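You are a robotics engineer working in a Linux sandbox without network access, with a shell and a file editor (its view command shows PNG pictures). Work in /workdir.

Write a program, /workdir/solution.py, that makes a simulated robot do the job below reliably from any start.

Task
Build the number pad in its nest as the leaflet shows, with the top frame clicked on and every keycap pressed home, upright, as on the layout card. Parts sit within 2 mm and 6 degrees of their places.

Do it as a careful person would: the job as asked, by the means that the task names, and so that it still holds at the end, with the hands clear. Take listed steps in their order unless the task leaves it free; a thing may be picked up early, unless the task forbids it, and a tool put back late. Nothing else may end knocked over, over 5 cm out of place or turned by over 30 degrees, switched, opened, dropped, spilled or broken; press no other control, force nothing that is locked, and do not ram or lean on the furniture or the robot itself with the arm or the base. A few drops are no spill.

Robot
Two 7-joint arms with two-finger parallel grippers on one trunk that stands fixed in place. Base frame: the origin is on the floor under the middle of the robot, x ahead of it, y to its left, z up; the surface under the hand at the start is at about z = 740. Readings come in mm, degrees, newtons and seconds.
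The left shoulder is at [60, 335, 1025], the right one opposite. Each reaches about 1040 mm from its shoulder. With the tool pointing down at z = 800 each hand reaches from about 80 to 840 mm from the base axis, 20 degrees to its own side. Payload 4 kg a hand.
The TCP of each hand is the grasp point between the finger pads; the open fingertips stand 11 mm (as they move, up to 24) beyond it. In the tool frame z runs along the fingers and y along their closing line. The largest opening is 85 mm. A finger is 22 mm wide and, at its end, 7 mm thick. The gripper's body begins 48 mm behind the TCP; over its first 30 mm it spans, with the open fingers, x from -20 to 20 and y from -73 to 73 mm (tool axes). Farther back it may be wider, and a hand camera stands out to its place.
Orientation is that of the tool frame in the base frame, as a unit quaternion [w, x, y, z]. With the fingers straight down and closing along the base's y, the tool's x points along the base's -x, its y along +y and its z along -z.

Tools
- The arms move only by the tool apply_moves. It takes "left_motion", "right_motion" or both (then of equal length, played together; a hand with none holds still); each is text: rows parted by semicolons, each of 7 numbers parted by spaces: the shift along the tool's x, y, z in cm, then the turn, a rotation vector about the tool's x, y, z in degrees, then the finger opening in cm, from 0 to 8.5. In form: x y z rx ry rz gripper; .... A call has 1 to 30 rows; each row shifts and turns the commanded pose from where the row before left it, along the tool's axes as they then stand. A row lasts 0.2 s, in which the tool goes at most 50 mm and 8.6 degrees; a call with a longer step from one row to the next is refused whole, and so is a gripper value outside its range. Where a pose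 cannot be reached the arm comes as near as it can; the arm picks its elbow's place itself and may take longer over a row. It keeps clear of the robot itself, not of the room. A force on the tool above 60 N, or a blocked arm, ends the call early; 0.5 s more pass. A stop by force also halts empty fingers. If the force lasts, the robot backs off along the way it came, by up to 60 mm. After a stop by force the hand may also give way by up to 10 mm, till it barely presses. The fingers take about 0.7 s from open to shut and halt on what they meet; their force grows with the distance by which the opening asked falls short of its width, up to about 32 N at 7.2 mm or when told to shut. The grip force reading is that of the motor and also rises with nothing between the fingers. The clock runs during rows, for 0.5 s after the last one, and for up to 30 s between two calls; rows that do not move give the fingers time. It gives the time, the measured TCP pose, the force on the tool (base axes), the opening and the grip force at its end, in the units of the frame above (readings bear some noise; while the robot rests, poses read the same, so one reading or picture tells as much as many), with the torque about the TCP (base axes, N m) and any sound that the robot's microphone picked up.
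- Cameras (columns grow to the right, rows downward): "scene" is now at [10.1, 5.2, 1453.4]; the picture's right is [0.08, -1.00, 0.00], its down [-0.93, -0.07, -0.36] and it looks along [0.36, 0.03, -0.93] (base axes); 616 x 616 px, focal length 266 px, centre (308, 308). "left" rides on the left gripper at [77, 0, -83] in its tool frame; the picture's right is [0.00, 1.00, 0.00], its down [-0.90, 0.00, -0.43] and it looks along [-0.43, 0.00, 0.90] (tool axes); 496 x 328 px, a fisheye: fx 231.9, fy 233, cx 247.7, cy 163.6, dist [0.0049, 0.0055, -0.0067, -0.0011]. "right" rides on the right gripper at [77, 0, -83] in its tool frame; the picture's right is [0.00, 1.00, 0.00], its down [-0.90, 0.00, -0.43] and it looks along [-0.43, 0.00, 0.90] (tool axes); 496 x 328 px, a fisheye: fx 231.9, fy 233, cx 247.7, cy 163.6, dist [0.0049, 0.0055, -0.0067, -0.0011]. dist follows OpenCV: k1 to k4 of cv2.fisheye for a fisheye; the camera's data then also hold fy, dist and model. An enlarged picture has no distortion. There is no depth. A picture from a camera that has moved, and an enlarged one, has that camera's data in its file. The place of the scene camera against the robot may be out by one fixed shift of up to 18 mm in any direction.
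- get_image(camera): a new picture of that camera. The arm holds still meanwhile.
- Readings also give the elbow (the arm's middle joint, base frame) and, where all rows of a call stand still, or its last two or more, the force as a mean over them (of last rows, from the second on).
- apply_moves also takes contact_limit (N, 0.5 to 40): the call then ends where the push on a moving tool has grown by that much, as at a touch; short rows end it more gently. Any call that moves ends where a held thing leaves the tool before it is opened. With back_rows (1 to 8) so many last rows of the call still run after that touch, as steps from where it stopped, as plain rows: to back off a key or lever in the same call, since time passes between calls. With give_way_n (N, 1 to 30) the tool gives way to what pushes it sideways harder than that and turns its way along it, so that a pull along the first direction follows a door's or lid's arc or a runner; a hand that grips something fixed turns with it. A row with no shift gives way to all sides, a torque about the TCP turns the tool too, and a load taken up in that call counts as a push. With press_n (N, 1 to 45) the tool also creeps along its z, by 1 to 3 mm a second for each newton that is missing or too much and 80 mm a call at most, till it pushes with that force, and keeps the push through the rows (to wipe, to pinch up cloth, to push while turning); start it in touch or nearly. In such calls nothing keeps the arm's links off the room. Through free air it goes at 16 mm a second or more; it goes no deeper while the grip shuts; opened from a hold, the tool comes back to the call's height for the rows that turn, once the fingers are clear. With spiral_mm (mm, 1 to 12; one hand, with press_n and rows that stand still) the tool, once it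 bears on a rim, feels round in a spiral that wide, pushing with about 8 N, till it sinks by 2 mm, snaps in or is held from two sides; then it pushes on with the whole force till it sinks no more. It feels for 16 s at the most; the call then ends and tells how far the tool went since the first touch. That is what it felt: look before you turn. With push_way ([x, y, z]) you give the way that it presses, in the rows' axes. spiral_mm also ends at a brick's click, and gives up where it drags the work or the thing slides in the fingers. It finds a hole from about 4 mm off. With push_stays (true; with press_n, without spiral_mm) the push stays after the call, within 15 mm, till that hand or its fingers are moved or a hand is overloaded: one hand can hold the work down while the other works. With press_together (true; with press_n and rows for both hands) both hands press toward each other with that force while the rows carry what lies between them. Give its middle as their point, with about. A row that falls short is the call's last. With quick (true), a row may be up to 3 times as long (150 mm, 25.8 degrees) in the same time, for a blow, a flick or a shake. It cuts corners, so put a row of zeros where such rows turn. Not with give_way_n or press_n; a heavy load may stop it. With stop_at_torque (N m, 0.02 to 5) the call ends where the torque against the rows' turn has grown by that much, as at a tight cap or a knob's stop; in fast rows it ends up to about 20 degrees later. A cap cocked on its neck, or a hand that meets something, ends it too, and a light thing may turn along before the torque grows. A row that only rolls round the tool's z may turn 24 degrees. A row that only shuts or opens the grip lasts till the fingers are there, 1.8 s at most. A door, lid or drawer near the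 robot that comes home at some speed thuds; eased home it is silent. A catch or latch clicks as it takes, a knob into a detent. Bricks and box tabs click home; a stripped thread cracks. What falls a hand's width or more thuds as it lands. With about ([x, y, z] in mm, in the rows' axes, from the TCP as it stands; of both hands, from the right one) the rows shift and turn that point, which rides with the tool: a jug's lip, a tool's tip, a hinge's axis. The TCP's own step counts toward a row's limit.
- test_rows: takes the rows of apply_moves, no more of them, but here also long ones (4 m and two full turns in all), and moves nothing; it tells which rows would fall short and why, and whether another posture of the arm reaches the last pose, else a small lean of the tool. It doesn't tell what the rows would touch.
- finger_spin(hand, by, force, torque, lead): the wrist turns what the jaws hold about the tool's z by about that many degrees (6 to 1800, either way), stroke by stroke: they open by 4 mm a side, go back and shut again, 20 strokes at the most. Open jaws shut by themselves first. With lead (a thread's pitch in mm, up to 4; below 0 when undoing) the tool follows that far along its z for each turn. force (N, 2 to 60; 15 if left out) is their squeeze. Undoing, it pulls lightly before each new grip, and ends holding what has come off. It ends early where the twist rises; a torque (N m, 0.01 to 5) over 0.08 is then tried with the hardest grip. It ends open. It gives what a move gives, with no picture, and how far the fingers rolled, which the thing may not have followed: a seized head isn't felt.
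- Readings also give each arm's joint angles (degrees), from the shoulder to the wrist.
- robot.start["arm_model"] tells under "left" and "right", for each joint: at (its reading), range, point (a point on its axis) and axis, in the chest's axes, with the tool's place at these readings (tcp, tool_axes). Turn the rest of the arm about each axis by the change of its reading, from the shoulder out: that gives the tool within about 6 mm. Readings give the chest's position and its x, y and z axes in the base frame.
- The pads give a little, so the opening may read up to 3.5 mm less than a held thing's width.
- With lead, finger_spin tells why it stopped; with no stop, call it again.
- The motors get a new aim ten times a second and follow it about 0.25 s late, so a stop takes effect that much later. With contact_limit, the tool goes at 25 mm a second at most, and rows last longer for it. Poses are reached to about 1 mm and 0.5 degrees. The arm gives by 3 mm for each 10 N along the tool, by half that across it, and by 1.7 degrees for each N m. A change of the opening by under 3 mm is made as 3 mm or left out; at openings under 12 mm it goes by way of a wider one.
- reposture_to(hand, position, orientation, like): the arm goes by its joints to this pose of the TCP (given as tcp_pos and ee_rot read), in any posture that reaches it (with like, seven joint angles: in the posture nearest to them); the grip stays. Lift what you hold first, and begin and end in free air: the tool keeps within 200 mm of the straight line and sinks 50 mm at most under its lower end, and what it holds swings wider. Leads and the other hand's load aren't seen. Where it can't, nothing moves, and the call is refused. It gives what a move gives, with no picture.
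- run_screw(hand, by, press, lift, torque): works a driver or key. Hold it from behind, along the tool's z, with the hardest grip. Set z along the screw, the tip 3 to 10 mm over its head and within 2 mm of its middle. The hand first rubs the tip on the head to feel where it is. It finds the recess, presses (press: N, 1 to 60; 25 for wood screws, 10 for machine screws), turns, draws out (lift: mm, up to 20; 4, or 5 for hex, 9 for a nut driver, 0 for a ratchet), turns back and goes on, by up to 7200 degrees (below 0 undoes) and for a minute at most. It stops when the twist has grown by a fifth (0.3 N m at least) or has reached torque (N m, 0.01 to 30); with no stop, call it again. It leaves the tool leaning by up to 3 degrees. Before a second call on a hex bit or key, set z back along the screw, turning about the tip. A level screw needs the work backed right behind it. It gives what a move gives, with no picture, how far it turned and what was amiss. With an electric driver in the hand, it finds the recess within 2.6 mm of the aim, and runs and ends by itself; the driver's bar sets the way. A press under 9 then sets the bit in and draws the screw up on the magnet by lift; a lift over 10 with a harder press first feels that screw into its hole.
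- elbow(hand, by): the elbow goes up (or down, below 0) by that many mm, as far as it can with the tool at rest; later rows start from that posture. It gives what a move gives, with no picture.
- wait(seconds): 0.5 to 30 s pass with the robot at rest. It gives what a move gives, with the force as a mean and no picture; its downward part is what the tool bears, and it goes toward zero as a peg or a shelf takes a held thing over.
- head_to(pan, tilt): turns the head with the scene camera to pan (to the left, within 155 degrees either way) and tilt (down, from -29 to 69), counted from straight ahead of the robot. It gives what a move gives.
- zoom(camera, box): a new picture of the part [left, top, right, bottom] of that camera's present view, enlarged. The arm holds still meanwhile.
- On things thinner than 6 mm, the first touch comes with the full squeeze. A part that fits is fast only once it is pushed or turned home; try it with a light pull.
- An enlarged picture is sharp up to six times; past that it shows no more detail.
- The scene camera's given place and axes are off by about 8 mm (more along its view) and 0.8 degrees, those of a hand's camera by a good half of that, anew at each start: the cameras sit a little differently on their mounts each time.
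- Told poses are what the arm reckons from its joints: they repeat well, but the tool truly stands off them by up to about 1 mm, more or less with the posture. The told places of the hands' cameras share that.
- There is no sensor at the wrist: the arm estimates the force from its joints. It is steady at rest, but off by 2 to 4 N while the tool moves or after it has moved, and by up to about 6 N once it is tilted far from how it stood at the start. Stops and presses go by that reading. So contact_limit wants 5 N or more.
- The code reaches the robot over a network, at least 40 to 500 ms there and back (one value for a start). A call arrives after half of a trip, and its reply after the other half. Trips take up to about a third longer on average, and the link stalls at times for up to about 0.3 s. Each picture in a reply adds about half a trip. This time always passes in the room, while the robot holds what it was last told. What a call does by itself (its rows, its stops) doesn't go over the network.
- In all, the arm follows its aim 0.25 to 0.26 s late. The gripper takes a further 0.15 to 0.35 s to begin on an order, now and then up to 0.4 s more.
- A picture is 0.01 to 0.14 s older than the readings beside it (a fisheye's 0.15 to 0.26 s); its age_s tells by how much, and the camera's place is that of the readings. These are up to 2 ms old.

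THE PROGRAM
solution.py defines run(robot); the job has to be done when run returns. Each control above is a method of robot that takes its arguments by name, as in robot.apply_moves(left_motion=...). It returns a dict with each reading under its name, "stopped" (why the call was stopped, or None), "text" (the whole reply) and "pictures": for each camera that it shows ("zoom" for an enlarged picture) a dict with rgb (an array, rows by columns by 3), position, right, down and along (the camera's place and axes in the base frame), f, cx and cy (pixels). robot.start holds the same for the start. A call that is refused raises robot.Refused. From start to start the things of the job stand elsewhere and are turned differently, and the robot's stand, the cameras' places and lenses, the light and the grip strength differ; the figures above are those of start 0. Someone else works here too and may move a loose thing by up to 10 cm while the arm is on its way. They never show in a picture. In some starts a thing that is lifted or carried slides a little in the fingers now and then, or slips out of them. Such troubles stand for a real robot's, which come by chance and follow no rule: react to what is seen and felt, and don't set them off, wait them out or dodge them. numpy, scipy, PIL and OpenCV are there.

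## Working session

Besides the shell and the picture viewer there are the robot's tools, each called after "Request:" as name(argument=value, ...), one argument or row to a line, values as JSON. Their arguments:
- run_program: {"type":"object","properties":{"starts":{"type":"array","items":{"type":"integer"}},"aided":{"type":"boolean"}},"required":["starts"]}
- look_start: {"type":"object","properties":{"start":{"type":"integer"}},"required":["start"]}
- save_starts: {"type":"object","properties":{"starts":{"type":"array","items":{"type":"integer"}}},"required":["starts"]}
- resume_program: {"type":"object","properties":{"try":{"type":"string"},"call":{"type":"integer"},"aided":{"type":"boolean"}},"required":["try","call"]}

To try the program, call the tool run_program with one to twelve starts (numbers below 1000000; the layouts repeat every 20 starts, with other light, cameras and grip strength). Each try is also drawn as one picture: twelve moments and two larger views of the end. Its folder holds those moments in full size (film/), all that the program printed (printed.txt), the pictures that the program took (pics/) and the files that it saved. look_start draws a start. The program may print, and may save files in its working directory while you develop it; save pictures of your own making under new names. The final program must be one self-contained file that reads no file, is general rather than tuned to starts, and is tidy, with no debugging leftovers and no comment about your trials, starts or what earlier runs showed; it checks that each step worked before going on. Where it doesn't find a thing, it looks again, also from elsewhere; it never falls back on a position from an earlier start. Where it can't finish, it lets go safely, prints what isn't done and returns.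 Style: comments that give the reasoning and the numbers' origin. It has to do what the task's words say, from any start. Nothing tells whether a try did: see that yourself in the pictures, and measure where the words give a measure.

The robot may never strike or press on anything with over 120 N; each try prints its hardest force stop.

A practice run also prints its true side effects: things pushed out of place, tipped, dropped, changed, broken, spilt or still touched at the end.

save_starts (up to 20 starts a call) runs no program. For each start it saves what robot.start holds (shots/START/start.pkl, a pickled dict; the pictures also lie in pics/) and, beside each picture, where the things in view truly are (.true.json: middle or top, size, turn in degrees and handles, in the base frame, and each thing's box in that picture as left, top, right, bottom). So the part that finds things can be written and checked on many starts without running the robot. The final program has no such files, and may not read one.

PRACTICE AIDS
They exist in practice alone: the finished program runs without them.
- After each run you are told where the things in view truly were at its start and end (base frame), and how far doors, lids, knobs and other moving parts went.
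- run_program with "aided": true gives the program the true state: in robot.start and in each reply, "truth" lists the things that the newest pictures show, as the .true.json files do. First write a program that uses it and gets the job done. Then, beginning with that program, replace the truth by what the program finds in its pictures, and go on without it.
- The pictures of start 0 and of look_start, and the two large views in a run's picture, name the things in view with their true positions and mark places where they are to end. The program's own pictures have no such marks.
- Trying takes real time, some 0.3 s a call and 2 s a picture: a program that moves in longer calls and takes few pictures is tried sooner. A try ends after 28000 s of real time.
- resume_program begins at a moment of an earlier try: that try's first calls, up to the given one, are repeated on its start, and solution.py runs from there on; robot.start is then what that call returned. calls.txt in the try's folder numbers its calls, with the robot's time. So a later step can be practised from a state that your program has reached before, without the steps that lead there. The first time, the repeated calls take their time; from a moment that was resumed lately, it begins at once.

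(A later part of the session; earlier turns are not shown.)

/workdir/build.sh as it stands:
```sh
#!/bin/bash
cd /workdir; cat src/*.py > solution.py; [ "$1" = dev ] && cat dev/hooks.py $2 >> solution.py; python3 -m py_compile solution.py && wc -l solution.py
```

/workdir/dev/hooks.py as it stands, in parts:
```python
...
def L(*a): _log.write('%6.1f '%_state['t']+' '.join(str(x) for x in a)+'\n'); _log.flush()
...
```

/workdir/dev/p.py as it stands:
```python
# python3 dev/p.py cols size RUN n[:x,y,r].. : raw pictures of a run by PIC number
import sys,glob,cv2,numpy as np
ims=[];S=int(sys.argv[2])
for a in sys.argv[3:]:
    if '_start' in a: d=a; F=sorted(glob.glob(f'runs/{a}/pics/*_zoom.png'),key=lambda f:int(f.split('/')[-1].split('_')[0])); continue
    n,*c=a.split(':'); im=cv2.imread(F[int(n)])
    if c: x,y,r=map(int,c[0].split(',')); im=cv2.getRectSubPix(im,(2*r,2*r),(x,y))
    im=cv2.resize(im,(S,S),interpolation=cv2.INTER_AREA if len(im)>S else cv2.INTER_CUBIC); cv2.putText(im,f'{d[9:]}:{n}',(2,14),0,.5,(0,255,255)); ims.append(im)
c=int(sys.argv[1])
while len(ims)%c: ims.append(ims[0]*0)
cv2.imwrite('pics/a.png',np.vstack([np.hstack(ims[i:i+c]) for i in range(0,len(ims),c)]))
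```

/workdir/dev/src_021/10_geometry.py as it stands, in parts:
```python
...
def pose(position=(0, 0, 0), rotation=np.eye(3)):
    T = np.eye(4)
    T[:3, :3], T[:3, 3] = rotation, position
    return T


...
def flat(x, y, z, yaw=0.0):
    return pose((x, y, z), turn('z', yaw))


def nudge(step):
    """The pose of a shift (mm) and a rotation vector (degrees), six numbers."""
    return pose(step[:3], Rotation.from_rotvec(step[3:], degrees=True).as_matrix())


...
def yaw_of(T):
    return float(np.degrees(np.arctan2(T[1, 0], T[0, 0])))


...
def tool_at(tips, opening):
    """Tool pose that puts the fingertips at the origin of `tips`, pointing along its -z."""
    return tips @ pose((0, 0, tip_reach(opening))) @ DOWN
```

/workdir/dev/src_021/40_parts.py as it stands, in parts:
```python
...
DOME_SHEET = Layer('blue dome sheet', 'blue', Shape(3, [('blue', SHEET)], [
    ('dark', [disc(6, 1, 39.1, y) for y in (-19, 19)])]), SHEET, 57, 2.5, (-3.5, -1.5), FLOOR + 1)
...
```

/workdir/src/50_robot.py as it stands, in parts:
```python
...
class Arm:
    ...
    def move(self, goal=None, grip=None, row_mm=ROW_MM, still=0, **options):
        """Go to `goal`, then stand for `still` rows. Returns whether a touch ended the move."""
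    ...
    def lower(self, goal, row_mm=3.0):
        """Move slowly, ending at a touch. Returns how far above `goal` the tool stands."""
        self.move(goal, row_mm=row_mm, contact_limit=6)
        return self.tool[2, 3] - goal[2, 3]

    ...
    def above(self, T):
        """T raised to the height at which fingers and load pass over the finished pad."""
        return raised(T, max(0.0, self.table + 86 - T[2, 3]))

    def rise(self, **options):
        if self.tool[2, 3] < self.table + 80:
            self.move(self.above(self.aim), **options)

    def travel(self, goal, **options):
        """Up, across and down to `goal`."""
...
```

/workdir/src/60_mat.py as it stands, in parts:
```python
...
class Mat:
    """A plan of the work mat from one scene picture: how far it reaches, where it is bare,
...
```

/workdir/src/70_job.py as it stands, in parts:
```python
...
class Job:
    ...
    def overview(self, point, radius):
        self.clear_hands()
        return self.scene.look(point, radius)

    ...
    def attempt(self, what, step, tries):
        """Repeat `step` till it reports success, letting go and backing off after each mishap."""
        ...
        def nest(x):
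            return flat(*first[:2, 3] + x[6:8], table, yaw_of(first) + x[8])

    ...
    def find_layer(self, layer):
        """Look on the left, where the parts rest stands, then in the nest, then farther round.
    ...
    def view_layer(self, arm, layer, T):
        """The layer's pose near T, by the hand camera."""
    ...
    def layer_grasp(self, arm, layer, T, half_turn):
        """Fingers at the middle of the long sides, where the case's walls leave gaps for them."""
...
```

Request:
run_program(
  starts=[42,53,54,57],
  aided=true,
)

```text
start 42: the program ran to its end; ended at 449 s after 268 calls; force stops 0; side effects: none; picture: runs/025_start42/film.png
truly, at the start (base frame, mm): green membrane middle [500.0, 182.0, 757.0], turned -61.0 degrees; blue dome sheet middle [543.0, 105.0, 759.0], turned -61.0 degrees; top frame middle [458.0, 259.0, 761.0], turned -61.0 degrees; seven keycap middle [595.0, -235.0, 749.0], turned 36.0 degrees; eight keycap middle [587.0, -124.0, 749.0], turned -74.0 degrees; nine keycap middle [538.0, -176.0, 749.0], turned -139.0 degrees; four keycap middle [307.0, 5.0, 749.0], turned -175.0 degrees; five keycap middle [271.0, -218.0, 749.0], turned 96.0 degrees; six keycap middle [311.0, -261.0, 749.0], turned -4.0 degrees; one keycap middle [587.0, -382.0, 749.0], turned -100.0 degrees; two keycap middle [430.0, -190.0, 749.0], turned 19.0 degrees; three keycap middle [380.0, -407.0, 749.0], turned 107.0 degrees; zero keycap middle [558.0, -335.0, 749.0], turned -141.0 degrees; delete keycap middle [554.0, -241.0, 749.0], turned -171.0 degrees; enter keycap middle [325.0, -187.0, 749.0], turned -27.0 degrees; key layout card middle [747.0, -348.0, 873.0], turned -69.0 degrees
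truly, at the end (base frame, mm): green membrane middle [153.0, 131.0, 46.0], turned -65.0 degrees; blue dome sheet middle [212.0, 107.0, 759.0], turned -126.0 degrees; top frame middle [343.0, 228.0, 761.0], turned -128.0 degrees; seven keycap middle [595.0, -235.0, 749.0], turned 36.0 degrees; eight keycap middle [587.0, -124.0, 749.0], turned -74.0 degrees; nine keycap middle [538.0, -176.0, 749.0], turned -139.0 degrees; four keycap middle [307.0, 5.0, 749.0], turned -175.0 degrees; five keycap middle [271.0, -218.0, 749.0], turned 96.0 degrees; six keycap middle [311.0, -261.0, 749.0], turned -4.0 degrees; one keycap middle [587.0, -382.0, 749.0], turned -100.0 degrees; two keycap middle [430.0, -190.0, 749.0], turned 19.0 degrees; three keycap middle [380.0, -407.0, 749.0], turned 107.0 degrees; zero keycap middle [558.0, -335.0, 749.0], turned -141.0 degrees; delete keycap middle [554.0, -241.0, 749.0], turned -171.0 degrees; enter keycap middle [325.0, -187.0, 749.0], turned -27.0 degrees; yellow plug middle [403.0, 562.0, 746.0], turned -180.0 degrees
the green membrane: it is not in the fingers
the green membrane: not found
the green membrane: not found
the green membrane: not found
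the green membrane: not found
the green membrane: not found
Stopped: gave up on the green membrane
Not done: green membrane, blue dome sheet, top frame, 7, 8, 9, 4, 5, 6, 1, 2, 3, 0, DEL, ENT

start 53: the program ran to its end; ended at 411 s after 217 calls; force stops 0; side effects: none; picture: runs/025_start53/film.png
truly, at the start (base frame, mm): green membrane middle [549.0, 235.0, 757.0], turned -59.0 degrees; blue dome sheet middle [594.0, 160.0, 759.0], turned -59.0 degrees; top frame middle [503.0, 311.0, 761.0], turned -59.0 degrees; seven keycap middle [609.0, -119.0, 749.0], turned -133.0 degrees; eight keycap middle [335.0, -17.0, 749.0], turned 42.0 degrees; nine keycap middle [622.0, -180.0, 749.0], turned 105.0 degrees; four keycap middle [384.0, -249.0, 749.0], turned -174.0 degrees; five keycap middle [386.0, -43.0, 749.0], turned 91.0 degrees; six keycap middle [673.0, -35.0, 749.0], turned 121.0 degrees; one keycap middle [626.0, -225.0, 749.0], turned -109.0 degrees; two keycap middle [359.0, 69.0, 749.0], turned 102.0 degrees; three keycap middle [462.0, -378.0, 749.0], turned -23.0 degrees; zero keycap middle [624.0, -265.0, 749.0], turned -78.0 degrees; delete keycap middle [446.0, 69.0, 749.0], turned -155.0 degrees; enter keycap middle [608.0, -314.0, 749.0], turned -117.0 degrees; bottom case middle [510.0, -25.0, 758.0], turned -90.0 degrees
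truly, at the end (base frame, mm): green membrane middle [369.0, 367.0, 752.0], turned -119.0 degrees; blue dome sheet middle [373.0, 317.0, 759.0], turned -99.0 degrees; top frame middle [466.0, 461.0, 761.0], turned -120.0 degrees; seven keycap middle [609.0, -119.0, 749.0], turned -133.0 degrees; eight keycap middle [335.0, -17.0, 749.0], turned 42.0 degrees; nine keycap middle [622.0, -180.0, 749.0], turned 105.0 degrees; four keycap middle [384.0, -249.0, 749.0], turned -174.0 degrees; five keycap middle [386.0, -43.0, 749.0], turned 91.0 degrees; six keycap middle [673.0, -35.0, 749.0], turned 121.0 degrees; one keycap middle [626.0, -225.0, 749.0], turned -109.0 degrees; two keycap middle [359.0, 69.0, 749.0], turned 102.0 degrees; three keycap middle [462.0, -378.0, 749.0], turned -23.0 degrees; zero keycap middle [624.0, -265.0, 749.0], turned -78.0 degrees; delete keycap middle [446.0, 69.0, 749.0], turned -155.0 degrees; enter keycap middle [608.0, -314.0, 749.0], turned -117.0 degrees; parts rest middle [421.0, 387.0, 748.0], turned -120.0 degrees
the green membrane: it is not in the fingers
the green membrane: it is not in the fingers
the green membrane: it is not in the fingers
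the green membrane: it is not in the fingers
the green membrane: it is not in the fingers
the green membrane: it is not in the fingers
the green membrane: out of reach
the green membrane: it is not in the fingers
Stopped: gave up on the green membrane
Not done: green membrane, blue dome sheet, top frame, 7, 8, 9, 4, 5, 6, 1, 2, 3, 0, DEL, ENT

start 54: the program ran to its end; ended at 827 s after 451 calls; force stops 0; side effects: np domes on the floor; picture: runs/025_start54/film.png
truly, at the start (base frame, mm): green membrane middle [471.0, 240.0, 757.0], turned -94.0 degrees; blue dome sheet middle [465.0, 152.0, 759.0], turned -94.0 degrees; top frame middle [477.0, 328.0, 761.0], turned -94.0 degrees; seven keycap middle [555.0, -196.0, 749.0], turned 99.0 degrees; eight keycap middle [323.0, -68.0, 749.0], turned -86.0 degrees; nine keycap middle [334.0, 62.0, 749.0], turned -55.0 degrees; four keycap middle [546.0, 46.0, 749.0], turned 160.0 degrees; five keycap middle [304.0, -118.0, 749.0], turned 51.0 degrees; six keycap middle [476.0, -356.0, 749.0], turned -54.0 degrees; one keycap middle [435.0, -132.0, 749.0], turned 135.0 degrees; two keycap middle [563.0, -5.0, 749.0], turned 105.0 degrees; three keycap middle [573.0, -94.0, 749.0], turned -11.0 degrees; zero keycap middle [516.0, -117.0, 749.0], turned 145.0 degrees; delete keycap middle [385.0, -119.0, 749.0], turned 24.0 degrees; enter keycap middle [314.0, -188.0, 749.0], turned -115.0 degrees; parts rest middle [471.0, 240.0, 748.0], turned -94.0 degrees
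truly, at the end (base frame, mm): green membrane middle [461.0, -25.0, 755.0], turned -90.0 degrees; blue dome sheet middle [795.0, 82.0, 2.0], turned -77.0 degrees; top frame middle [411.0, 333.0, 761.0], turned -144.0 degrees; seven keycap middle [555.0, -196.0, 749.0], turned 99.0 degrees; eight keycap middle [323.0, -68.0, 749.0], turned -86.0 degrees; nine keycap middle [327.0, 56.0, 748.0], turned -66.0 degrees; four keycap middle [546.0, 46.0, 749.0], turned 160.0 degrees; five keycap middle [304.0, -118.0, 749.0], turned 51.0 degrees; six keycap middle [476.0, -356.0, 749.0], turned -54.0 degrees; one keycap middle [435.0, -132.0, 749.0], turned 135.0 degrees; two keycap middle [563.0, -5.0, 749.0], turned 105.0 degrees; three keycap middle [573.0, -94.0, 749.0], turned -11.0 degrees; zero keycap middle [516.0, -117.0, 749.0], turned 145.0 degrees; delete keycap middle [385.0, -119.0, 749.0], turned 24.0 degrees; enter keycap middle [314.0, -188.0, 749.0], turned -115.0 degrees; blue plug middle [309.0, 577.0, 746.0], turned -180.0 degrees
the green membrane: it is not in the fingers
the blue dome sheet: not found
the blue dome sheet: not found
the blue dome sheet: not found
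the blue dome sheet: not found
the blue dome sheet: not found
the blue dome sheet: not found
the blue dome sheet: not found
Stopped: gave up on the blue dome sheet
Not done: blue dome sheet, top frame, 7, 8, 9, 4, 5, 6, 1, 2, 3, 0, DEL, ENT

start 57: the program ran to its end; ended at 611 s after 395 calls; force stops 0; side effects: none; picture: runs/025_start57/film.png
truly, at the start (base frame, mm): green membrane middle [483.0, 330.0, 757.0], turned -99.0 degrees; blue dome sheet middle [469.0, 243.0, 759.0], turned -99.0 degrees; top frame middle [496.0, 417.0, 761.0], turned -99.0 degrees; seven keycap middle [619.0, -87.0, 749.0], turned -153.0 degrees; eight keycap middle [620.0, -273.0, 749.0], turned 114.0 degrees; nine keycap middle [622.0, -3.0, 749.0], turned 104.0 degrees; four keycap middle [364.0, 102.0, 749.0], turned 94.0 degrees; five keycap middle [427.0, -27.0, 749.0], turned 151.0 degrees; six keycap middle [598.0, 47.0, 749.0], turned -139.0 degrees; one keycap middle [418.0, -204.0, 749.0], turned -101.0 degrees; two keycap middle [611.0, -142.0, 749.0], turned 123.0 degrees; three keycap middle [413.0, 149.0, 749.0], turned -131.0 degrees; zero keycap middle [556.0, -16.0, 749.0], turned -49.0 degrees; delete keycap middle [404.0, 22.0, 749.0], turned -59.0 degrees; enter keycap middle [584.0, 192.0, 749.0], turned 62.0 degrees; parts rest middle [483.0, 330.0, 748.0], turned -99.0 degrees
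truly, at the end (base frame, mm): green membrane middle [509.0, 74.0, 755.0], turned -90.0 degrees; blue dome sheet middle [296.0, 127.0, 742.0], turned -90.0 degrees; top frame middle [496.0, 418.0, 761.0], turned -99.0 degrees; seven keycap middle [619.0, -87.0, 749.0], turned -153.0 degrees; eight keycap middle [620.0, -273.0, 749.0], turned 114.0 degrees; nine keycap middle [622.0, -3.0, 749.0], turned 104.0 degrees; four keycap middle [509.0, -277.0, 749.0], turned 142.0 degrees; five keycap middle [427.0, -27.0, 749.0], turned 151.0 degrees; six keycap middle [598.0, 47.0, 749.0], turned -139.0 degrees; one keycap middle [418.0, -204.0, 749.0], turned -101.0 degrees; two keycap middle [611.0, -142.0, 749.0], turned 123.0 degrees; three keycap middle [398.0, -124.0, 749.0], turned -143.0 degrees; zero keycap middle [556.0, -16.0, 749.0], turned -49.0 degrees; delete keycap middle [404.0, 22.0, 749.0], turned -59.0 degrees; enter keycap middle [637.0, -201.0, 749.0], turned 149.0 degrees; yellow connector box middle [390.0, -520.0, 748.0], turned -87.0 degrees
the green membrane: it is not in the fingers
the blue dome sheet: it is not in the fingers
the blue dome sheet: it is not in the fingers
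the blue dome sheet: no firm hold
the blue dome sheet: no firm hold
the blue dome sheet: it is not in the fingers
Stopped: gave up on the blue dome sheet
Not done: blue dome sheet, top frame, 7, 8, 9, 4, 5, 6, 1, 2, 3, 0, DEL, ENT
```

```bash
cd /workdir && for s in 42 53; do echo == $s; dev/lay.sh 025_start$s | grep -v "set_grip\|#[0-9]*s " | cut -c1-100 | head -60; done
```

```text
== 42
   #16l 0.91 [500, 182, 756, 0, 0, 29]
62.6 l lower<pick_layer [500.3, 182.7, 772.2] 29 68.9/0N F -2 2 1 
65.5 CHAOS green membrane row 0 7 [36.5 236.02 53.86]
70.7 PRINT the green membrane: it is not in the fingers
   #18l 0.92 [498, 144, 752, 15, 4, 28]
81.5 l lower<pick_layer [502.0, 136.4, 780.7] 28 69.9/0N F -3 0 2 TOUCH
88.4 l lower<push_layer [559.0, 164.9, 772.2] 28 12.4/0N F -2 -1 2 TOUCH
92.0 l push_layer<lay<w [501.8, 133.1, 768.6] 29 12.4/0N F 3 2 4 
92.8 l push_layer<lay<w [504.8, 132.7, 770.7] 29 12.4/0N F -2 1 -1 
   #20l 0.84 [439, 130, 752, 16, 2, 16]
104.6 l lower<pick_layer [442.6, 120.2, 782.3] 16 70.3/0N F -3 1 1 TOUCH
112.0 l lower<push_layer [502.7, 136.4, 771.1] 16 12.0/0N F -4 2 2 TOUCH
115.5 l push_layer<lay<w [440.7, 119.1, 768.7] 16 11.5/0N F 1 4 2 
116.3 l push_layer<lay<w [443.6, 118.8, 771.1] 16 12.0/0N F -1 1 -1 
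   #26l 0.80 [380, 118, 750, 11, -7, 5]
130.2 l lower<pick_layer [377.0, 112.0, 778.6] 4 69.3/0N F -4 1 0 TOUCH
136.6 l lower<push_layer [444.6, 112.0, 778.7] 4 12.4/0N F -4 1 1 TOUCH
140.2 l push_layer<lay<w [380.6, 107.2, 776.4] 4 12.4/0N F 2 1 4 
140.9 l push_layer<lay<w [382.1, 107.8, 778.3] 4 12.4/0N F -2 1 1 
   #32l 0.77 [339, 118, 750, 11, -7, -4]
154.8 l lower<pick_layer [336.5, 112.6, 777.4] -5 69.5/0N F -2 0 1 TOUCH
162.0 l lower<push_layer [401.6, 102.6, 780.2] -4 12.4/0N F -4 2 1 TOUCH
165.6 l push_layer<lay<w [337.3, 106.5, 776.8] -4 12.4/0N F 2 1 4 
166.4 l push_layer<lay<w [340.6, 107.8, 779.4] -4 12.4/0N F -3 2 -0 
   #38l 0.60 [295, 125, 750, 10, -7, -15]
180.5 l lower<pick_layer [288.9, 120.9, 777.6] -16 69.3/0N F -5 0 0 TOUCH
192.8 r lower<push_layer [353.9, 97.9, 780.1] -16 12.0/0N F 1 2 0 TOUCH
196.3 r push_layer<lay<w [290.6, 114.0, 776.6] -16 12.0/0N F 4 -1 3 
197.1 r push_layer<lay<w [293.7, 113.5, 779.1] -16 12.0/0N F 0 0 1 
   #46l 0.60 [257, 91, 763, 3, 5, -28]
   #47r 0.25 [488, -91, 764, -17, 20, -86]
   #48l 0.67 [247, 143, 750, 10, -12, -27]
   #49r 0.43 [258, 92, 758, 1, 2, -29]
   #50r 0.17 [455, -186, 755, -4, -5, -179]
   #51r 0.73 [249, 143, 748, 6, -15, -27]
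246.0 r lower<pick_layer [241.9, 142.2, 770.5] -28 68.9/0N F 1 1 2 TOUCH
253.2 r lower<push_layer [299.8, 103.4, 779.3] -28 11.5/0N F 2 1 0 TOUCH
256.8 r push_layer<lay<w [242.3, 134.5, 773.6] -28 11.5/0N F 3 -1 4 
257.5 r push_layer<lay<w [245.9, 133.9, 775.8] -28 11.5/0N F 2 -0 -1 
   #59l 0.14 [327, 168, 752, -1, 2, 54]
   #60r 0.26 [490, -59, 762, 16, 21, 86]
   #61l 0.60 [211, 107, 758, 0, 1, -37]
   #62r 0.20 [416, -90, 754, -20, 23, -85]
   #63r 0.18 [456, -186, 754, -3, -10, -179]
299.9 PRINT the green membrane: not found
   #71l 0.11 [327, 168, 753, -4, 3, 54]
   #72r 0.26 [488, -59, 764, 16, 21, 86]
   #73l 0.61 [211, 107, 758, 0, 1, -37]
   #74r 0.22 [413, -90, 756, -20, 23, -86]
   #75r 0.19 [543, -300, 758, 2, -3, 92]
338.1 PRINT the green membrane: not found
   #83l 0.12 [327, 168, 755, -4, 3, 54]
   #84r 0.25 [491, -59, 761, 17, 21, 86]
   #85l 0.62 [211, 107, 759, 1, 1, -37]
   #86r 0.20 [413, -59, 757, 20, 24, 84]
371.1 PRINT the green membrane: not found
   #94l 0.12 [327, 235, 762, -2, -3, -129]
   #95r 0.23 [455, -78, 760, 4, 2, -180]
   #96l 0.62 [211, 107, 758, 0, 1, -36]
   #97r 0.22 [414, -90, 756, -21, 23, -85]
== 53
   #16l 0.92 [549, 235, 757, 0, 0, 31]
71.6 l lower<pick_layer [548.3, 235.7, 772.1] 31 69.6/0N F 1 1 1 
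74.9 CHAOS green membrane row 0 7 [33.76 238.73 53.66]
81.6 PRINT the green membrane: it is not in the fingers
   #18l 0.93 [544, 196, 753, 16, 4, 31]
97.6 l lower<pick_layer [548.2, 189.1, 781.3] 30 70.1/0N F 1 -0 1 TOUCH
108.1 l lower<push_layer [604.3, 219.5, 769.4] 31 12.0/0N F 0 -1 0 TOUCH
112.0 l push_layer<lay<w [547.9, 185.9, 768.9] 31 12.0/0N F 2 1 4 
113.1 l push_layer<lay<w [552.1, 185.5, 770.6] 31 12.0/0N F 0 0 -1 
   #20l 0.85 [487, 181, 752, 16, 2, 14]
127.5 l lower<pick_layer [490.3, 170.9, 781.5] 14 69.6/0N F -0 1 1 TOUCH
136.5 l lower<push_layer [551.5, 185.0, 771.6] 14 12.0/0N F 3 1 1 TOUCH
140.4 l push_layer<lay<w [488.6, 169.5, 769.0] 14 12.0/0N F 3 2 2 
141.5 l push_layer<lay<w [491.1, 169.3, 770.8] 14 12.0/0N F 1 -0 -1 
   #26l 0.81 [430, 172, 752, 14, 0, 6]
162.1 l lower<pick_layer [429.7, 170.7, 766.1] 6 71.5/2N F 1 -2 4 
169.3 PRINT the green membrane: it is not in the fingers
   #32l 0.70 [428, 195, 752, 13, 0, 4]
191.2 l lower<pick_layer [428.5, 190.5, 767.3] 4 72.3/2N F 2 -2 6 
199.6 PRINT the green membrane: it is not in the fingers
   #38l 0.70 [425, 225, 752, 14, 0, 3]
220.3 l lower<pick_layer [425.6, 221.6, 770.4] 3 70.7/1N F 1 2 3 TOUCH
229.2 l lower<push_layer [489.4, 216.7, 782.2] 3 11.5/0N F -0 1 1 TOUCH
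233.2 l push_layer<lay<w [425.5, 213.0, 781.9] 3 11.5/0N F 4 -1 4 
234.3 l push_layer<lay<w [427.6, 213.1, 783.3] 3 11.5/0N F 1 1 -1 
   #44l 0.74 [371, 250, 752, 13, -2, -11]
253.5 l lower<pick_layer [370.2, 243.4, 781.3] -11 69.6/0N F 1 1 1 TOUCH
262.4 l lower<push_layer [432.6, 227.7, 778.9] -11 11.5/0N F 1 1 2 TOUCH
266.3 l push_layer<lay<w [367.0, 240.0, 778.7] -11 12.0/0N F 3 -0 1 
267.4 l push_layer<lay<w [369.7, 240.8, 780.9] -11 12.0/0N F 1 0 -1 
   #50l 0.80 [315, 274, 752, 12, -3, -25]
292.6 l lower<pick_layer [313.6, 271.2, 765.6] -25 72.0/2N F 0 -2 4 
306.8 PRINT the green membrane: it is not in the fingers
   #56l 0.75 [326, 297, 751, 12, -3, -26]
326.5 l lower<pick_layer [325.5, 292.8, 766.9] -26 71.5/2N F 0 -2 4 
333.0 PRINT the green membrane: it is not in the fingers
   #62l 0.74 [339, 319, 751, 12, -3, -26]
352.6 l lower<pick_layer [337.4, 315.4, 767.4] -27 72.3/2N F 1 -0 6 
359.1 PRINT the green membrane: it is not in the fingers
   #68l 0.73 [352, 341, 751, 12, -4, -28]
378.1 l lower<pick_layer [349.9, 335.7, 782.0] -28 69.6/0N F 1 1 1 TOUCH
381.4 PRINT the green membrane: out of reach
   #74l 0.74 [356, 346, 751, 12, -4, -29]
399.4 l lower<pick_layer [354.1, 343.2, 766.7] -29 71.5/3N F -0 -2 4 
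406.3 PRINT the green membrane: it is not in the fingers
407.4 PRINT Stopped: gave up on the green membrane
410.9 PRINT Not done: green membrane, blue dome sheet, top frame, 7, 8, 9, 4, 5, 6, 1, 2, 3, 0, DEL,
410.9 cpu 50.743222999
```

```bash
cd /workdir && for s in 54 57; do echo == $s; dev/lay.sh 025_start$s | grep -v "#[0-9]*s " | awk '/push_layer<lay/{n++; if(n%2==0)next} /set_grip/{if($0~/ (69|68|70)\.[0-9]\/0N/)next} {print}' | cut -c1-90 | head -75 | sed 's/<[a-z_<]*//'; done
```

```text
== 54
   #15l 0.93 [471, 240, 757, 0, 0, -4]
58.8 l lower [471.1, 240.4, 772.8] -4 69.4/0N F 0 -0 -0 
60.5 l set_grip [471.0, 240.4, 772.9] -5 56.9/5N F 0 -1 -0 
61.5 CHAOS green membrane row 2 7 [5.19 154.52 53.87]
68.8 PRINT the green membrane: it is not in the fingers
   #22l 0.91 [465, 108, 752, 24, -2, -2]
86.6 l lower [464.2, 99.1, 769.8] -2 69.8/2N F -1 -3 4 
87.4 l set_grip [464.2, 99.1, 769.7] -2 69.8/2N F -1 -3 4 
94.8 l lower [529.4, 96.0, 764.0] -2 12.5/0N F 2 0 4 
98.4 l push_layer [463.3, 97.2, 764.3] -2 12.5/0N F 2 1 4 
   #24l 0.93 [404, 104, 749, 19, -1, -5]
110.9 l lower [403.9, 96.9, 768.4] -6 68.6/0N F 1 1 2 TOUCH
118.7 l lower [467.5, 88.0, 764.3] -6 11.7/0N F 1 1 3 
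122.3 l push_layer [403.5, 93.8, 764.2] -6 11.7/0N F 3 0 4 
   #26l 0.92 [346, 111, 740, 0, 0, -7]
134.2 l lower [346.0, 110.7, 756.7] -7 69.0/1N F 0 2 1 
136.0 l set_grip [347.1, 110.1, 759.6] -7 55.8/1N F -0 2 8 
150.5 r lower [409.9, 104.5, 768.1] -8 30.0/0N F -1 -1 2 TOUCH
156.1 r push_layer [302.7, 149.0, 765.1] 0 30.0/0N F -2 -1 1 
   #28l 0.93 [302, 110, 740, 0, 0, 24]
170.2 l lower [301.1, 109.8, 756.3] 25 69.0/0N F -0 0 1 
171.8 l set_grip [301.5, 109.1, 760.1] 24 55.4/2N F -2 -1 11 
180.4 l lower [359.6, 135.8, 779.5] 24 30.4/0N F -1 -1 1 TOUCH
183.9 l push_layer [304.0, 104.9, 764.2] 0 30.4/0N F 0 2 4 
   #30l 0.92 [299, 108, 740, 0, 0, 24]
195.4 l lower [299.4, 108.5, 756.6] 24 69.4/0N F -1 0 1 
197.0 l set_grip [299.2, 107.7, 759.9] 24 55.8/3N F -1 2 11 
205.4 l lower [357.4, 132.9, 777.5] 24 30.4/1N F -0 0 2 TOUCH
208.9 l push_layer [304.8, 104.1, 764.1] 0 30.8/0N F 3 2 5 
   #32l 0.92 [298, 107, 740, 0, 0, 23]
220.5 l lower [297.3, 106.6, 756.4] 23 69.4/0N F -0 0 2 
222.1 l set_grip [297.4, 106.7, 760.0] 23 55.4/2N F -0 1 9 
230.5 l lower [356.1, 131.9, 776.7] 23 30.4/0N F -1 -1 2 TOUCH
233.8 l push_layer [303.5, 103.2, 764.2] 0 30.8/0N F 2 0 4 
   #34l 0.92 [290, 104, 740, 0, 0, 21]
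245.4 l lower [290.3, 103.6, 756.6] 21 69.4/0N F -0 -0 0 
247.0 l set_grip [290.6, 102.9, 759.8] 21 55.4/2N F -0 0 9 
255.9 l lower [350.2, 126.8, 775.0] 21 29.6/0N F 1 2 -0 TOUCH
259.0 l push_layer [302.7, 103.2, 764.2] -0 29.6/0N F 0 0 3 
   #36l 0.92 [280, 101, 740, 0, 0, 17]
270.7 l lower [280.0, 100.4, 756.5] 17 69.4/0N F 0 -0 0 
272.3 l set_grip [279.8, 100.2, 759.8] 17 55.4/3N F -2 1 10 
281.5 l lower [340.4, 118.4, 763.5] 17 29.6/0N F -1 1 -0 TOUCH
284.2 l push_layer [304.7, 100.2, 763.6] -0 30.0/1N F 4 -0 6 
   #40l 0.91 [246, 101, 740, 0, 0, 0]
298.2 l lower [215.7, 100.7, 756.1] -0 68.6/0N F 2 1 1 
299.9 l set_grip [216.1, 100.7, 756.4] -0 56.9/5N F 1 1 1 
   #41l 0.90 [460, -25, 779, 0, 0, -1]
306.5 l lower [430.6, -25.0, 781.8] -0 56.9/5N F 1 0 0 
   #42l 0.87 [461, -25, 755, 0, 0, -1]
   #44l 1.00 [380, 149, 753, 24, -3, -28]
321.0 l lower [376.3, 140.1, 769.9] -28 70.6/2N F -3 -0 6 
321.9 l set_grip [376.3, 140.0, 769.8] -28 70.6/2N F -2 -0 6 
328.6 l lower [430.9, 108.9, 769.2] -28 11.7/0N F -0 -1 1 TOUCH
332.3 l push_layer [374.6, 138.0, 769.4] -28 11.7/0N F 3 -2 3 
   #46l 1.00 [324, 162, 750, 12, -7, -12]
343.5 l lower [321.2, 158.8, 765.9] -12 69.4/1N F -2 -0 0 
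345.2 l set_grip [321.7, 161.0, 769.4] -12 56.6/6N F -1 4 10 
354.4 l lower [383.3, 137.4, 769.0] -12 12.5/0N F 1 2 2 TOUCH
358.0 l push_layer [320.2, 151.6, 769.0] -12 12.5/0N F 2 0 3 
   #48l 1.00 [270, 185, 749, 13, -9, -18]
369.2 l lower [266.9, 182.1, 766.5] -19 69.4/0N F 0 1 2 TOUCH
370.9 l set_grip [266.7, 181.0, 768.3] -19 56.2/4N F 0 -1 8 
385.9 r lower [327.0, 153.5, 768.7] -19 12.1/0N F -1 -1 3 TOUCH
389.6 r push_layer [263.4, 175.5, 769.1] -19 12.1/0N F 2 0 4 heard: thud, thud
   #56l 0.59 [306, 258, 760, 11, 37, 119]
   #57r 0.89 [461, -25, 752, 0, -3, 0]
   #58l 0.58 [258, 227, 752, -1, 0, 125]
   #59r 0.62 [435, -25, 754, -6, 0, 179]
   #60r 0.51 [450, -290, 743, 1, 0, 0]
441.5 PRINT the blue dome sheet: not found
   #68l 0.59 [306, 257, 759, 11, 36, 119]
   #69r 0.90 [461, -25, 753, 0, -3, 0]
   #70l 0.58 [258, 227, 752, -1, 0, 125]
   #71r 0.54 [431, -25, 754, 0, 1, -1]
== 57
   #16l 0.92 [483, 330, 757, 0, 0, -8]
58.6 l lower [483.9, 329.8, 772.6] -8 69.7/0N F -1 -0 -1 
60.6 l set_grip [483.8, 329.8, 772.6] -8 56.8/6N F -1 -0 -1 
61.7 CHAOS green membrane row 3 7 [-9.64 106.14 53.5 ]
68.3 PRINT the green membrane: it is not in the fingers
   #18l 0.90 [502, 164, 745, -10, -1, 5]
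81.2 l lower [501.5, 168.3, 768.0] 5 69.7/0N F -1 -1 1 TOUCH
90.5 l lower [413.5, 147.6, 775.2] -40 30.3/0N F -1 -1 -0 
98.8 l lower [398.0, -125.0, 775.0] -53 16.7/6N F -1 -1 -1 
   #22l 0.91 [502, 163, 745, -10, -1, 5]
115.4 l lower [501.4, 166.2, 767.8] 5 69.4/0N F -0 -0 -1 TOUCH
140.6 r lower [581.1, 187.3, 775.1] -118 29.9/0N F 1 0 1 
151.0 r lower [643.0, -203.7, 775.2] -32 16.7/5N F -1 0 1 
   #26l 0.91 [502, 163, 745, -10, -1, 5]
165.6 l lower [502.2, 167.1, 769.4] 5 69.4/0N F -2 -1 0 TOUCH
173.9 l lower [564.8, 179.9, 764.4] 5 11.6/0N F -1 -2 -1 TOUCH
177.6 l push_layer [501.5, 173.5, 764.2] 6 11.6/0N F 3 -1 4 
   #28l 0.91 [444, 163, 744, -8, -1, 6]
190.2 l lower [443.7, 165.1, 762.2] 6 69.4/0N F -1 -1 0 TOUCH
199.5 l lower [506.3, 181.1, 764.3] 6 11.9/0N F -2 0 -1 TOUCH
203.2 l push_layer [443.7, 173.9, 764.2] 6 12.2/0N F 1 1 3 
   #30l 0.93 [387, 159, 740, 0, 0, 7]
214.3 l lower [387.2, 158.1, 757.0] 7 69.4/0N F 0 -2 -0 
216.2 l set_grip [387.3, 158.9, 760.3] 7 54.1/4N F -3 3 8 
225.3 l lower [450.2, 165.5, 763.5] 7 29.9/0N F -1 -0 0 TOUCH
230.4 l push_layer [349.6, 161.4, 763.5] 0 29.9/1N F 2 -1 2 
   #34l 0.93 [291, 160, 740, 0, 0, 1]
244.5 l lower [261.6, 159.7, 755.9] 0 68.7/0N F -0 -2 -1 
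246.2 l set_grip [261.6, 159.6, 756.0] 0 56.8/6N F -0 -2 -1 
   #35l 0.88 [511, 75, 778, 0, -1, 1]
252.8 l lower [481.5, 75.1, 781.9] -0 56.8/4N F -0 -2 0 
   #36l 0.89 [511, 75, 755, 0, 0, 0]
   #38l 0.99 [469, 234, 756, 0, 0, -6]
265.5 l lower [469.2, 234.1, 772.6] -6 69.4/0N F -1 -0 -2 
267.2 l set_grip [469.1, 234.2, 772.5] -6 56.8/6N F -1 -0 -2 
268.2 CHAOS blue dome sheet row 3 5 [-4.63 19.99 54.01]
273.5 PRINT the blue dome sheet: it is not in the fingers
   #46l 0.88 [502, 104, 763, -29, 0, 0]
291.1 l lower [502.6, 111.7, 778.3] 0 69.7/1N F -2 0 -0 
292.8 l set_grip [502.6, 118.5, 777.8] 0 56.4/6N F -0 10 1 
295.9 PRINT the blue dome sheet: it is not in the fingers
   #52l 0.95 [502, 104, 762, -23, -1, -1]
310.4 l lower [501.3, 110.1, 776.8] -1 69.7/0N F 1 -1 -0 
312.1 l set_grip [501.3, 115.8, 776.9] -0 55.8/4N F -1 6 1 
315.4 l set_grip [501.7, 115.5, 778.2] -0 55.1/1N F -1 -1 2 
318.6 l set_grip [501.9, 115.2, 778.7] -0 53.7/3N F -1 0 1 
326.8 l lower [565.8, 114.3, 784.9] -1 11.6/0N F -1 0 1 TOUCH
330.4 l push_layer [505.7, 115.2, 782.2] -0 11.9/0N F 9 -1 2 
   #58l 0.96 [449, 129, 751, -21, -2, -8]
345.2 l lower [448.8, 136.4, 769.6] -7 69.7/0N F 0 -1 -0 TOUCH
346.1 l set_grip [448.8, 136.4, 769.7] -7 69.7/1N F 1 -1 -0 
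360.3 r lower [363.7, 102.1, 774.5] -86 30.3/0N F 0 -0 1 
368.6 r lower [510.0, -277.5, 776.3] -37 16.3/6N F 0 -0 1 
   #66l 0.95 [449, 129, 751, -21, -2, -8]
385.5 l lower [448.5, 136.3, 769.7] -7 69.4/0N F -0 -1 1 TOUCH
393.9 l lower [513.4, 132.2, 772.3] -7 11.6/0N F -2 2 0 TOUCH
397.6 l push_layer [449.6, 139.9, 772.2] -7 11.6/0N F 2 0 2 
   #69l 0.99 [391, 129, 739, 0, 0, 3]
410.8 l lower [391.9, 129.3, 756.2] 3 69.7/0N F 0 -1 1 TOUCH
412.7 l set_grip [392.2, 129.0, 759.8] 3 55.8/2N F 0 0 8 
421.6 l lower [455.1, 133.1, 776.4] 3 29.6/0N F -1 1 -0 TOUCH
426.7 l push_layer [353.9, 129.2, 767.5] 0 29.9/0N F 1 -1 4 
   #72l 1.00 [372, 128, 739, 0, 0, 3]
439.7 l lower [372.6, 128.0, 756.6] 3 69.4/1N F 0 -0 1 
441.5 l set_grip [372.9, 127.9, 759.9] 3 55.1/6N F -1 -1 10 
450.6 l lower [436.3, 131.4, 771.3] 3 30.3/0N F -1 -1 -1 TOUCH
454.9 l push_layer [353.5, 129.3, 767.6] -0 30.3/1N F 2 0 4 
   #75l 0.99 [347, 126, 739, 0, 0, 5]
466.8 l lower [347.2, 126.9, 756.3] 5 69.7/0N F -1 -0 0 TOUCH
468.6 l set_grip [347.6, 126.0, 759.7] 5 55.8/4N F -1 1 6 
478.6 l lower [411.5, 131.4, 763.5] 5 30.3/0N F 0 -1 0 TOUCH
481.8 l push_layer [353.9, 124.6, 763.5] 0 30.9/0N F 4 -1 3 
   #80l 0.99 [297, 126, 739, 0, 0, 1]
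495.7 l lower [266.1, 126.0, 755.4] 0 69.7/0N F -1 -0 -1 
497.3 l set_grip [266.0, 126.0, 755.4] 0 54.7/1N F -1 -0 -0 
```

```bash
cd /workdir && dev/lay.sh 025_start57 494 620 | grep -v "#[0-9]*s " | awk '/set_grip/{if($0~/ (69|68|70)\.[0-9]\/0N/)next} {print}' | cut -c1-90 | sed 's/<[a-z_<]*//'; python3 dev/p.py 4 380 025_start42 18 20 26; cp pics/a.png pics/b1.png;  python3 dev/p.py 4 380 025_start57 46 58 69 80; python3 - <<'P'
from PIL import Image
W=Image.new('RGB',(1520,760)); W.paste(Image.open('/workdir/pics/b1.png'),(0,0)); W.paste(Image.open('/workdir/pics/a.png'),(0,380)); W.save('/workdir/pics/b.png')
P
```

```text
495.7 l lower [266.1, 126.0, 755.4] 0 69.7/0N F -1 -0 -1 
497.3 l set_grip [266.0, 126.0, 755.4] 0 54.7/1N F -1 -0 -0 
504.7 l set_grip [266.0, 126.0, 755.5] 0 55.1/1N F -1 -0 -0 
509.2 l set_grip [265.9, 126.1, 755.1] 0 55.1/0N F -0 -0 -1 
511.9 l set_grip [265.9, 126.1, 755.3] 0 54.1/1N F -1 0 -0 
515.0 l set_grip [266.0, 126.0, 754.6] 0 55.1/0N F -1 -1 -2 
516.3 PRINT the blue dome sheet: no firm hold
   #85l 1.00 [300, 127, 739, 0, 0, 1]
529.2 l lower [266.3, 125.5, 755.6] 1 69.4/0N F -1 -0 -2 
531.1 l set_grip [266.4, 125.7, 755.9] 1 54.7/1N F 0 -0 -1 
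534.0 l set_grip [266.5, 125.7, 755.9] 1 54.7/0N F 0 -0 -1 
537.0 l set_grip [266.5, 125.7, 756.0] 1 53.0/2N F 0 -0 -1 
540.6 l set_grip [266.4, 125.7, 755.6] 1 54.7/1N F 0 -1 -0 
543.5 l set_grip [266.4, 125.7, 755.7] 1 54.7/1N F 0 -1 0 
544.8 PRINT the blue dome sheet: no firm hold
   #90l 1.00 [302, 126, 739, 0, 0, 1]
557.9 l lower [265.6, 125.3, 755.1] 1 68.7/0N F -2 -0 -1 
564.0 l set_grip [265.5, 125.5, 755.1] 1 55.1/1N F -2 -0 -1 
566.9 l set_grip [265.5, 125.4, 755.2] 1 55.8/1N F -1 -0 -1 
569.8 l set_grip [265.5, 125.4, 755.3] 1 54.7/1N F -2 -0 -1 
572.7 l set_grip [265.5, 125.4, 755.4] 1 54.7/1N F -2 -0 -1 
576.4 l set_grip [265.5, 125.4, 755.5] 1 56.1/0N F -2 -0 -1 
580.6 PRINT the blue dome sheet: it is not in the fingers
   #95l 1.00 [302, 126, 740, 0, 0, 1]
592.6 l lower [303.0, 125.4, 756.3] 1 69.7/1N F -0 -0 2 
595.2 l set_grip [303.0, 125.8, 759.7] 1 56.8/3N F -1 -1 11 
604.8 l lower [366.5, 128.5, 763.5] 1 29.9/0N F 0 0 4 
606.2 l push_layer [354.6, 125.6, 763.6] 0 29.9/1N F 2 0 4 
607.1 l push_layer [356.2, 126.2, 765.2] 0 29.9/0N F -0 -1 -2 
608.3 PRINT Stopped: gave up on the blue dome sheet
610.8 PRINT Not done: blue dome sheet, top frame, 7, 8, 9, 4, 5, 6, 1, 2, 3, 0, DEL, ENT
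610.8 cpu 47.11806132
```

View /workdir/pics/b.png

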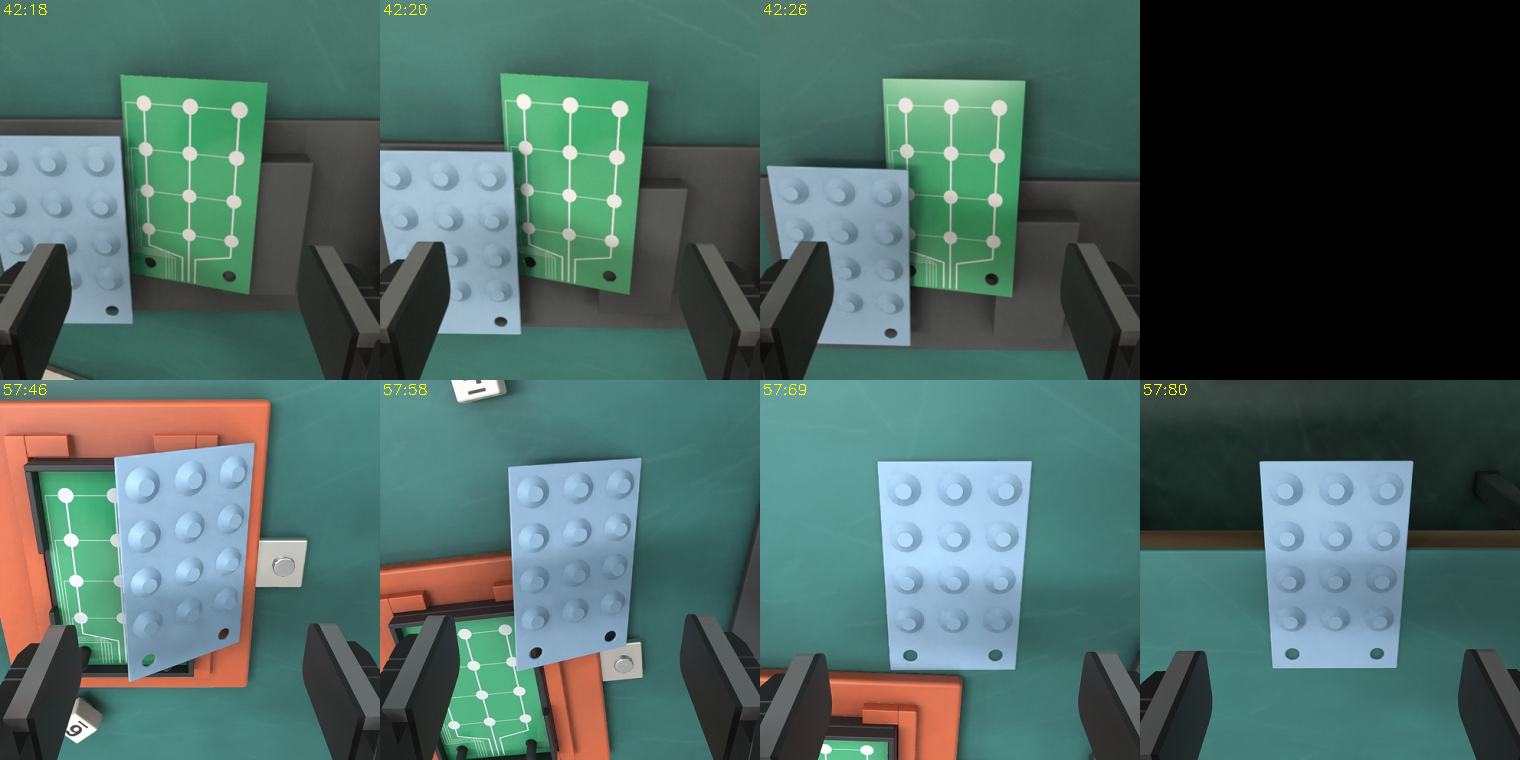

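```bash
cd /workdir && cat > dev/e13.py <<'P'
# experiment: which regrip ends the squashing?
_state['limit']=1200
def _exp():
    def build(self):
        self.attempt('the nest', self.find_nest, 1)
        arm=self.arms[0]
        self.attempt('cam', partial(self.calibrate, arm), 3)
        self.attempt('the scene camera', self.calibrate_scene, 3)
        self.mat = Mat(self.overview(self.nest[:3, 3], Mat.HALF), self.nest)
        def R(): return '%.1f/%.0f'%(arm.opening,arm.readings['left_finger_force'])
        layer=DOME_SHEET
        T=self.find_layer(layer)
        arm.travel(arm.above(tool_at(flat(*T[:3,3],yaw_of(T)),57)),grip=69,still=2)
        T=self.view_layer(arm,layer,T)
        g=self.layer_grasp(arm,layer,T,0)
        arm.travel(g@pose((0,0,-14))); arm.lower(g,row_mm=4)
        for name,d in (('same',[0]*6),('yaw',[0,0,0,0,0,1.5]),('side',[0,1.5,0,0,0,0]),('roll',[0,0,0,1.5,0,0]),('deep',[0,0,3,0,0,0])):
            out=[]
            for k in range(10):
                arm.move(g@nudge(np.array(d,float)*((-1)**k if name!='deep' else 1)))
                arm.move(grip=54.5,still=3); out.append(R())
                arm.move(grip=69,still=1)
            L('RESULT',name,*out)
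        arm.rise()
    Job.build=build
_exp()
P
./build.sh dev dev/e13.py
```

```text
1708 solution.py
```

Request:
run_program(
  starts=[57,48],
  aided=true,
)

```text
start 57: the program ran to its end; ended at 243 s after 173 calls; force stops 0; side effects: none; picture: runs/026_start57/film.png
truly, at the start (base frame, mm): green membrane middle [483.0, 330.0, 757.0], turned -99.0 degrees; blue dome sheet middle [469.0, 243.0, 759.0], turned -99.0 degrees; top frame middle [496.0, 417.0, 761.0], turned -99.0 degrees; seven keycap middle [619.0, -87.0, 749.0], turned -153.0 degrees; eight keycap middle [620.0, -273.0, 749.0], turned 114.0 degrees; nine keycap middle [622.0, -3.0, 749.0], turned 104.0 degrees; four keycap middle [364.0, 102.0, 749.0], turned 94.0 degrees; five keycap middle [427.0, -27.0, 749.0], turned 151.0 degrees; six keycap middle [598.0, 47.0, 749.0], turned -139.0 degrees; one keycap middle [418.0, -204.0, 749.0], turned -101.0 degrees; two keycap middle [611.0, -142.0, 749.0], turned 123.0 degrees; three keycap middle [413.0, 149.0, 749.0], turned -131.0 degrees; zero keycap middle [556.0, -16.0, 749.0], turned -49.0 degrees; delete keycap middle [404.0, 22.0, 749.0], turned -59.0 degrees; enter keycap middle [584.0, 192.0, 749.0], turned 62.0 degrees; parts rest middle [483.0, 330.0, 748.0], turned -99.0 degrees
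truly, at the end (base frame, mm): green membrane middle [483.0, 330.0, 757.0], turned -99.0 degrees; blue dome sheet middle [471.0, 243.0, 759.0], turned -98.0 degrees; top frame middle [496.0, 417.0, 761.0], turned -99.0 degrees; seven keycap middle [619.0, -87.0, 749.0], turned -153.0 degrees; eight keycap middle [620.0, -273.0, 749.0], turned 114.0 degrees; nine keycap middle [622.0, -3.0, 749.0], turned 104.0 degrees; four keycap middle [364.0, 102.0, 749.0], turned 94.0 degrees; five keycap middle [427.0, -27.0, 749.0], turned 151.0 degrees; six keycap middle [598.0, 47.0, 749.0], turned -139.0 degrees; one keycap middle [418.0, -204.0, 749.0], turned -101.0 degrees; two keycap middle [611.0, -142.0, 749.0], turned 123.0 degrees; three keycap middle [413.0, 149.0, 749.0], turned -131.0 degrees; zero keycap middle [556.0, -16.0, 749.0], turned -49.0 degrees; delete keycap middle [404.0, 22.0, 749.0], turned -59.0 degrees; enter keycap middle [584.0, 192.0, 749.0], turned 62.0 degrees; yellow connector box middle [390.0, -520.0, 748.0], turned -87.0 degrees
Not done: green membrane, blue dome sheet, top frame, 7, 8, 9, 4, 5, 6, 1, 2, 3, 0, DEL, ENT

start 48: the program ran to its end; ended at 221 s after 172 calls; force stops 0; side effects: none; picture: runs/026_start48/film.png
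truly, at the start (base frame, mm): green membrane middle [436.0, 248.0, 757.0], turned -94.0 degrees; blue dome sheet middle [429.0, 160.0, 759.0], turned -94.0 degrees; top frame middle [442.0, 336.0, 761.0], turned -94.0 degrees; seven keycap middle [474.0, -258.0, 753.0], turned 6.0 degrees; eight keycap middle [357.0, -109.0, 749.0], turned 11.0 degrees; nine keycap middle [646.0, -16.0, 749.0], turned 88.0 degrees; four keycap middle [358.0, -270.0, 749.0], turned -74.0 degrees; five keycap middle [643.0, -282.0, 749.0], turned 24.0 degrees; six keycap middle [394.0, -84.0, 749.0], turned -103.0 degrees; one keycap middle [358.0, -154.0, 749.0], turned -156.0 degrees; two keycap middle [554.0, -128.0, 749.0], turned 72.0 degrees; three keycap middle [614.0, -68.0, 749.0], turned 140.0 degrees; zero keycap middle [333.0, -31.0, 749.0], turned -86.0 degrees; delete keycap middle [657.0, -361.0, 749.0], turned -145.0 degrees; enter keycap middle [649.0, -144.0, 749.0], turned 4.0 degrees; bottom case middle [510.0, -25.0, 758.0], turned -90.0 degrees
truly, at the end (base frame, mm): green membrane middle [436.0, 248.0, 757.0], turned -94.0 degrees; blue dome sheet middle [428.0, 161.0, 759.0], turned -95.0 degrees; top frame middle [442.0, 336.0, 761.0], turned -94.0 degrees; seven keycap middle [474.0, -258.0, 753.0], turned 6.0 degrees; eight keycap middle [357.0, -109.0, 749.0], turned 11.0 degrees; nine keycap middle [646.0, -16.0, 749.0], turned 88.0 degrees; four keycap middle [358.0, -270.0, 749.0], turned -74.0 degrees; five keycap middle [643.0, -282.0, 749.0], turned 24.0 degrees; six keycap middle [394.0, -84.0, 749.0], turned -103.0 degrees; one keycap middle [358.0, -154.0, 749.0], turned -156.0 degrees; two keycap middle [554.0, -128.0, 749.0], turned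 72.0 degrees; three keycap middle [614.0, -68.0, 749.0], turned 140.0 degrees; zero keycap middle [333.0, -31.0, 749.0], turned -86.0 degrees; delete keycap middle [657.0, -361.0, 749.0], turned -145.0 degrees; enter keycap middle [649.0, -144.0, 749.0], turned 4.0 degrees; blue plug middle [359.0, 577.0, 746.0], turned -180.0 degrees
Not done: green membrane, blue dome sheet, top frame, 7, 8, 9, 4, 5, 6, 1, 2, 3, 0, DEL, ENT
```

```bash
cd /workdir && grep -h "RESULT\|PRINT" runs/026_start*/log.txt
```

```text
  68.2 RESULT same 56.4/5 56.7/6 56.7/6 53.3/2 56.7/6 56.7/7 56.4/6 56.7/6 56.4/5 56.7/8
 103.9 RESULT yaw 53.6/2 57.4/7 54.9/1 57.4/5 56.7/5 57.4/7 57.4/6 57.4/6 54.9/1 54.9/1
 144.2 RESULT side 55.2/1 56.7/6 54.9/1 57.4/6 54.9/2 54.9/1 55.2/1 53.6/1 56.7/6 56.7/7
 180.3 RESULT roll 55.5/0 56.7/6 54.2/1 54.9/1 55.2/1 53.3/1 53.6/1 54.9/1 54.9/1 55.2/1
 218.1 RESULT deep 56.7/6 56.4/6 52.7/1 56.4/4 56.7/4 56.7/6 53.6/2 56.7/6 56.7/6 56.4/6
 221.4 PRINT Not done: green membrane, blue dome sheet, top frame, 7, 8, 9, 4, 5, 6, 1, 2, 3, 0, DEL, ENT
  71.9 RESULT same 56.8/6 56.4/6 56.8/6 54.7/1 56.8/6 56.1/3 56.8/5 56.4/6 56.1/10 56.4/5
 110.8 RESULT yaw 54.7/1 56.8/6 54.7/0 57.1/6 57.1/6 56.8/6 54.7/1 54.7/1 57.1/6 54.7/1
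 149.7 RESULT side 56.4/3 56.8/7 54.4/1 54.7/1 55.1/1 56.8/8 57.1/6 56.8/6 54.7/1 54.7/1
 199.3 RESULT roll 55.1/0 53.0/2 54.7/1 54.7/1 54.7/1 53.0/1 55.1/0 55.1/1 53.0/2 55.1/0
 239.5 RESULT deep 53.0/2 56.4/6 56.8/6 56.8/6 53.0/1 56.8/6 54.4/1 56.8/6 56.8/7 56.8/8
 242.9 PRINT Not done: green membrane, blue dome sheet, top frame, 7, 8, 9, 4, 5, 6, 1, 2, 3, 0, DEL, ENT
```

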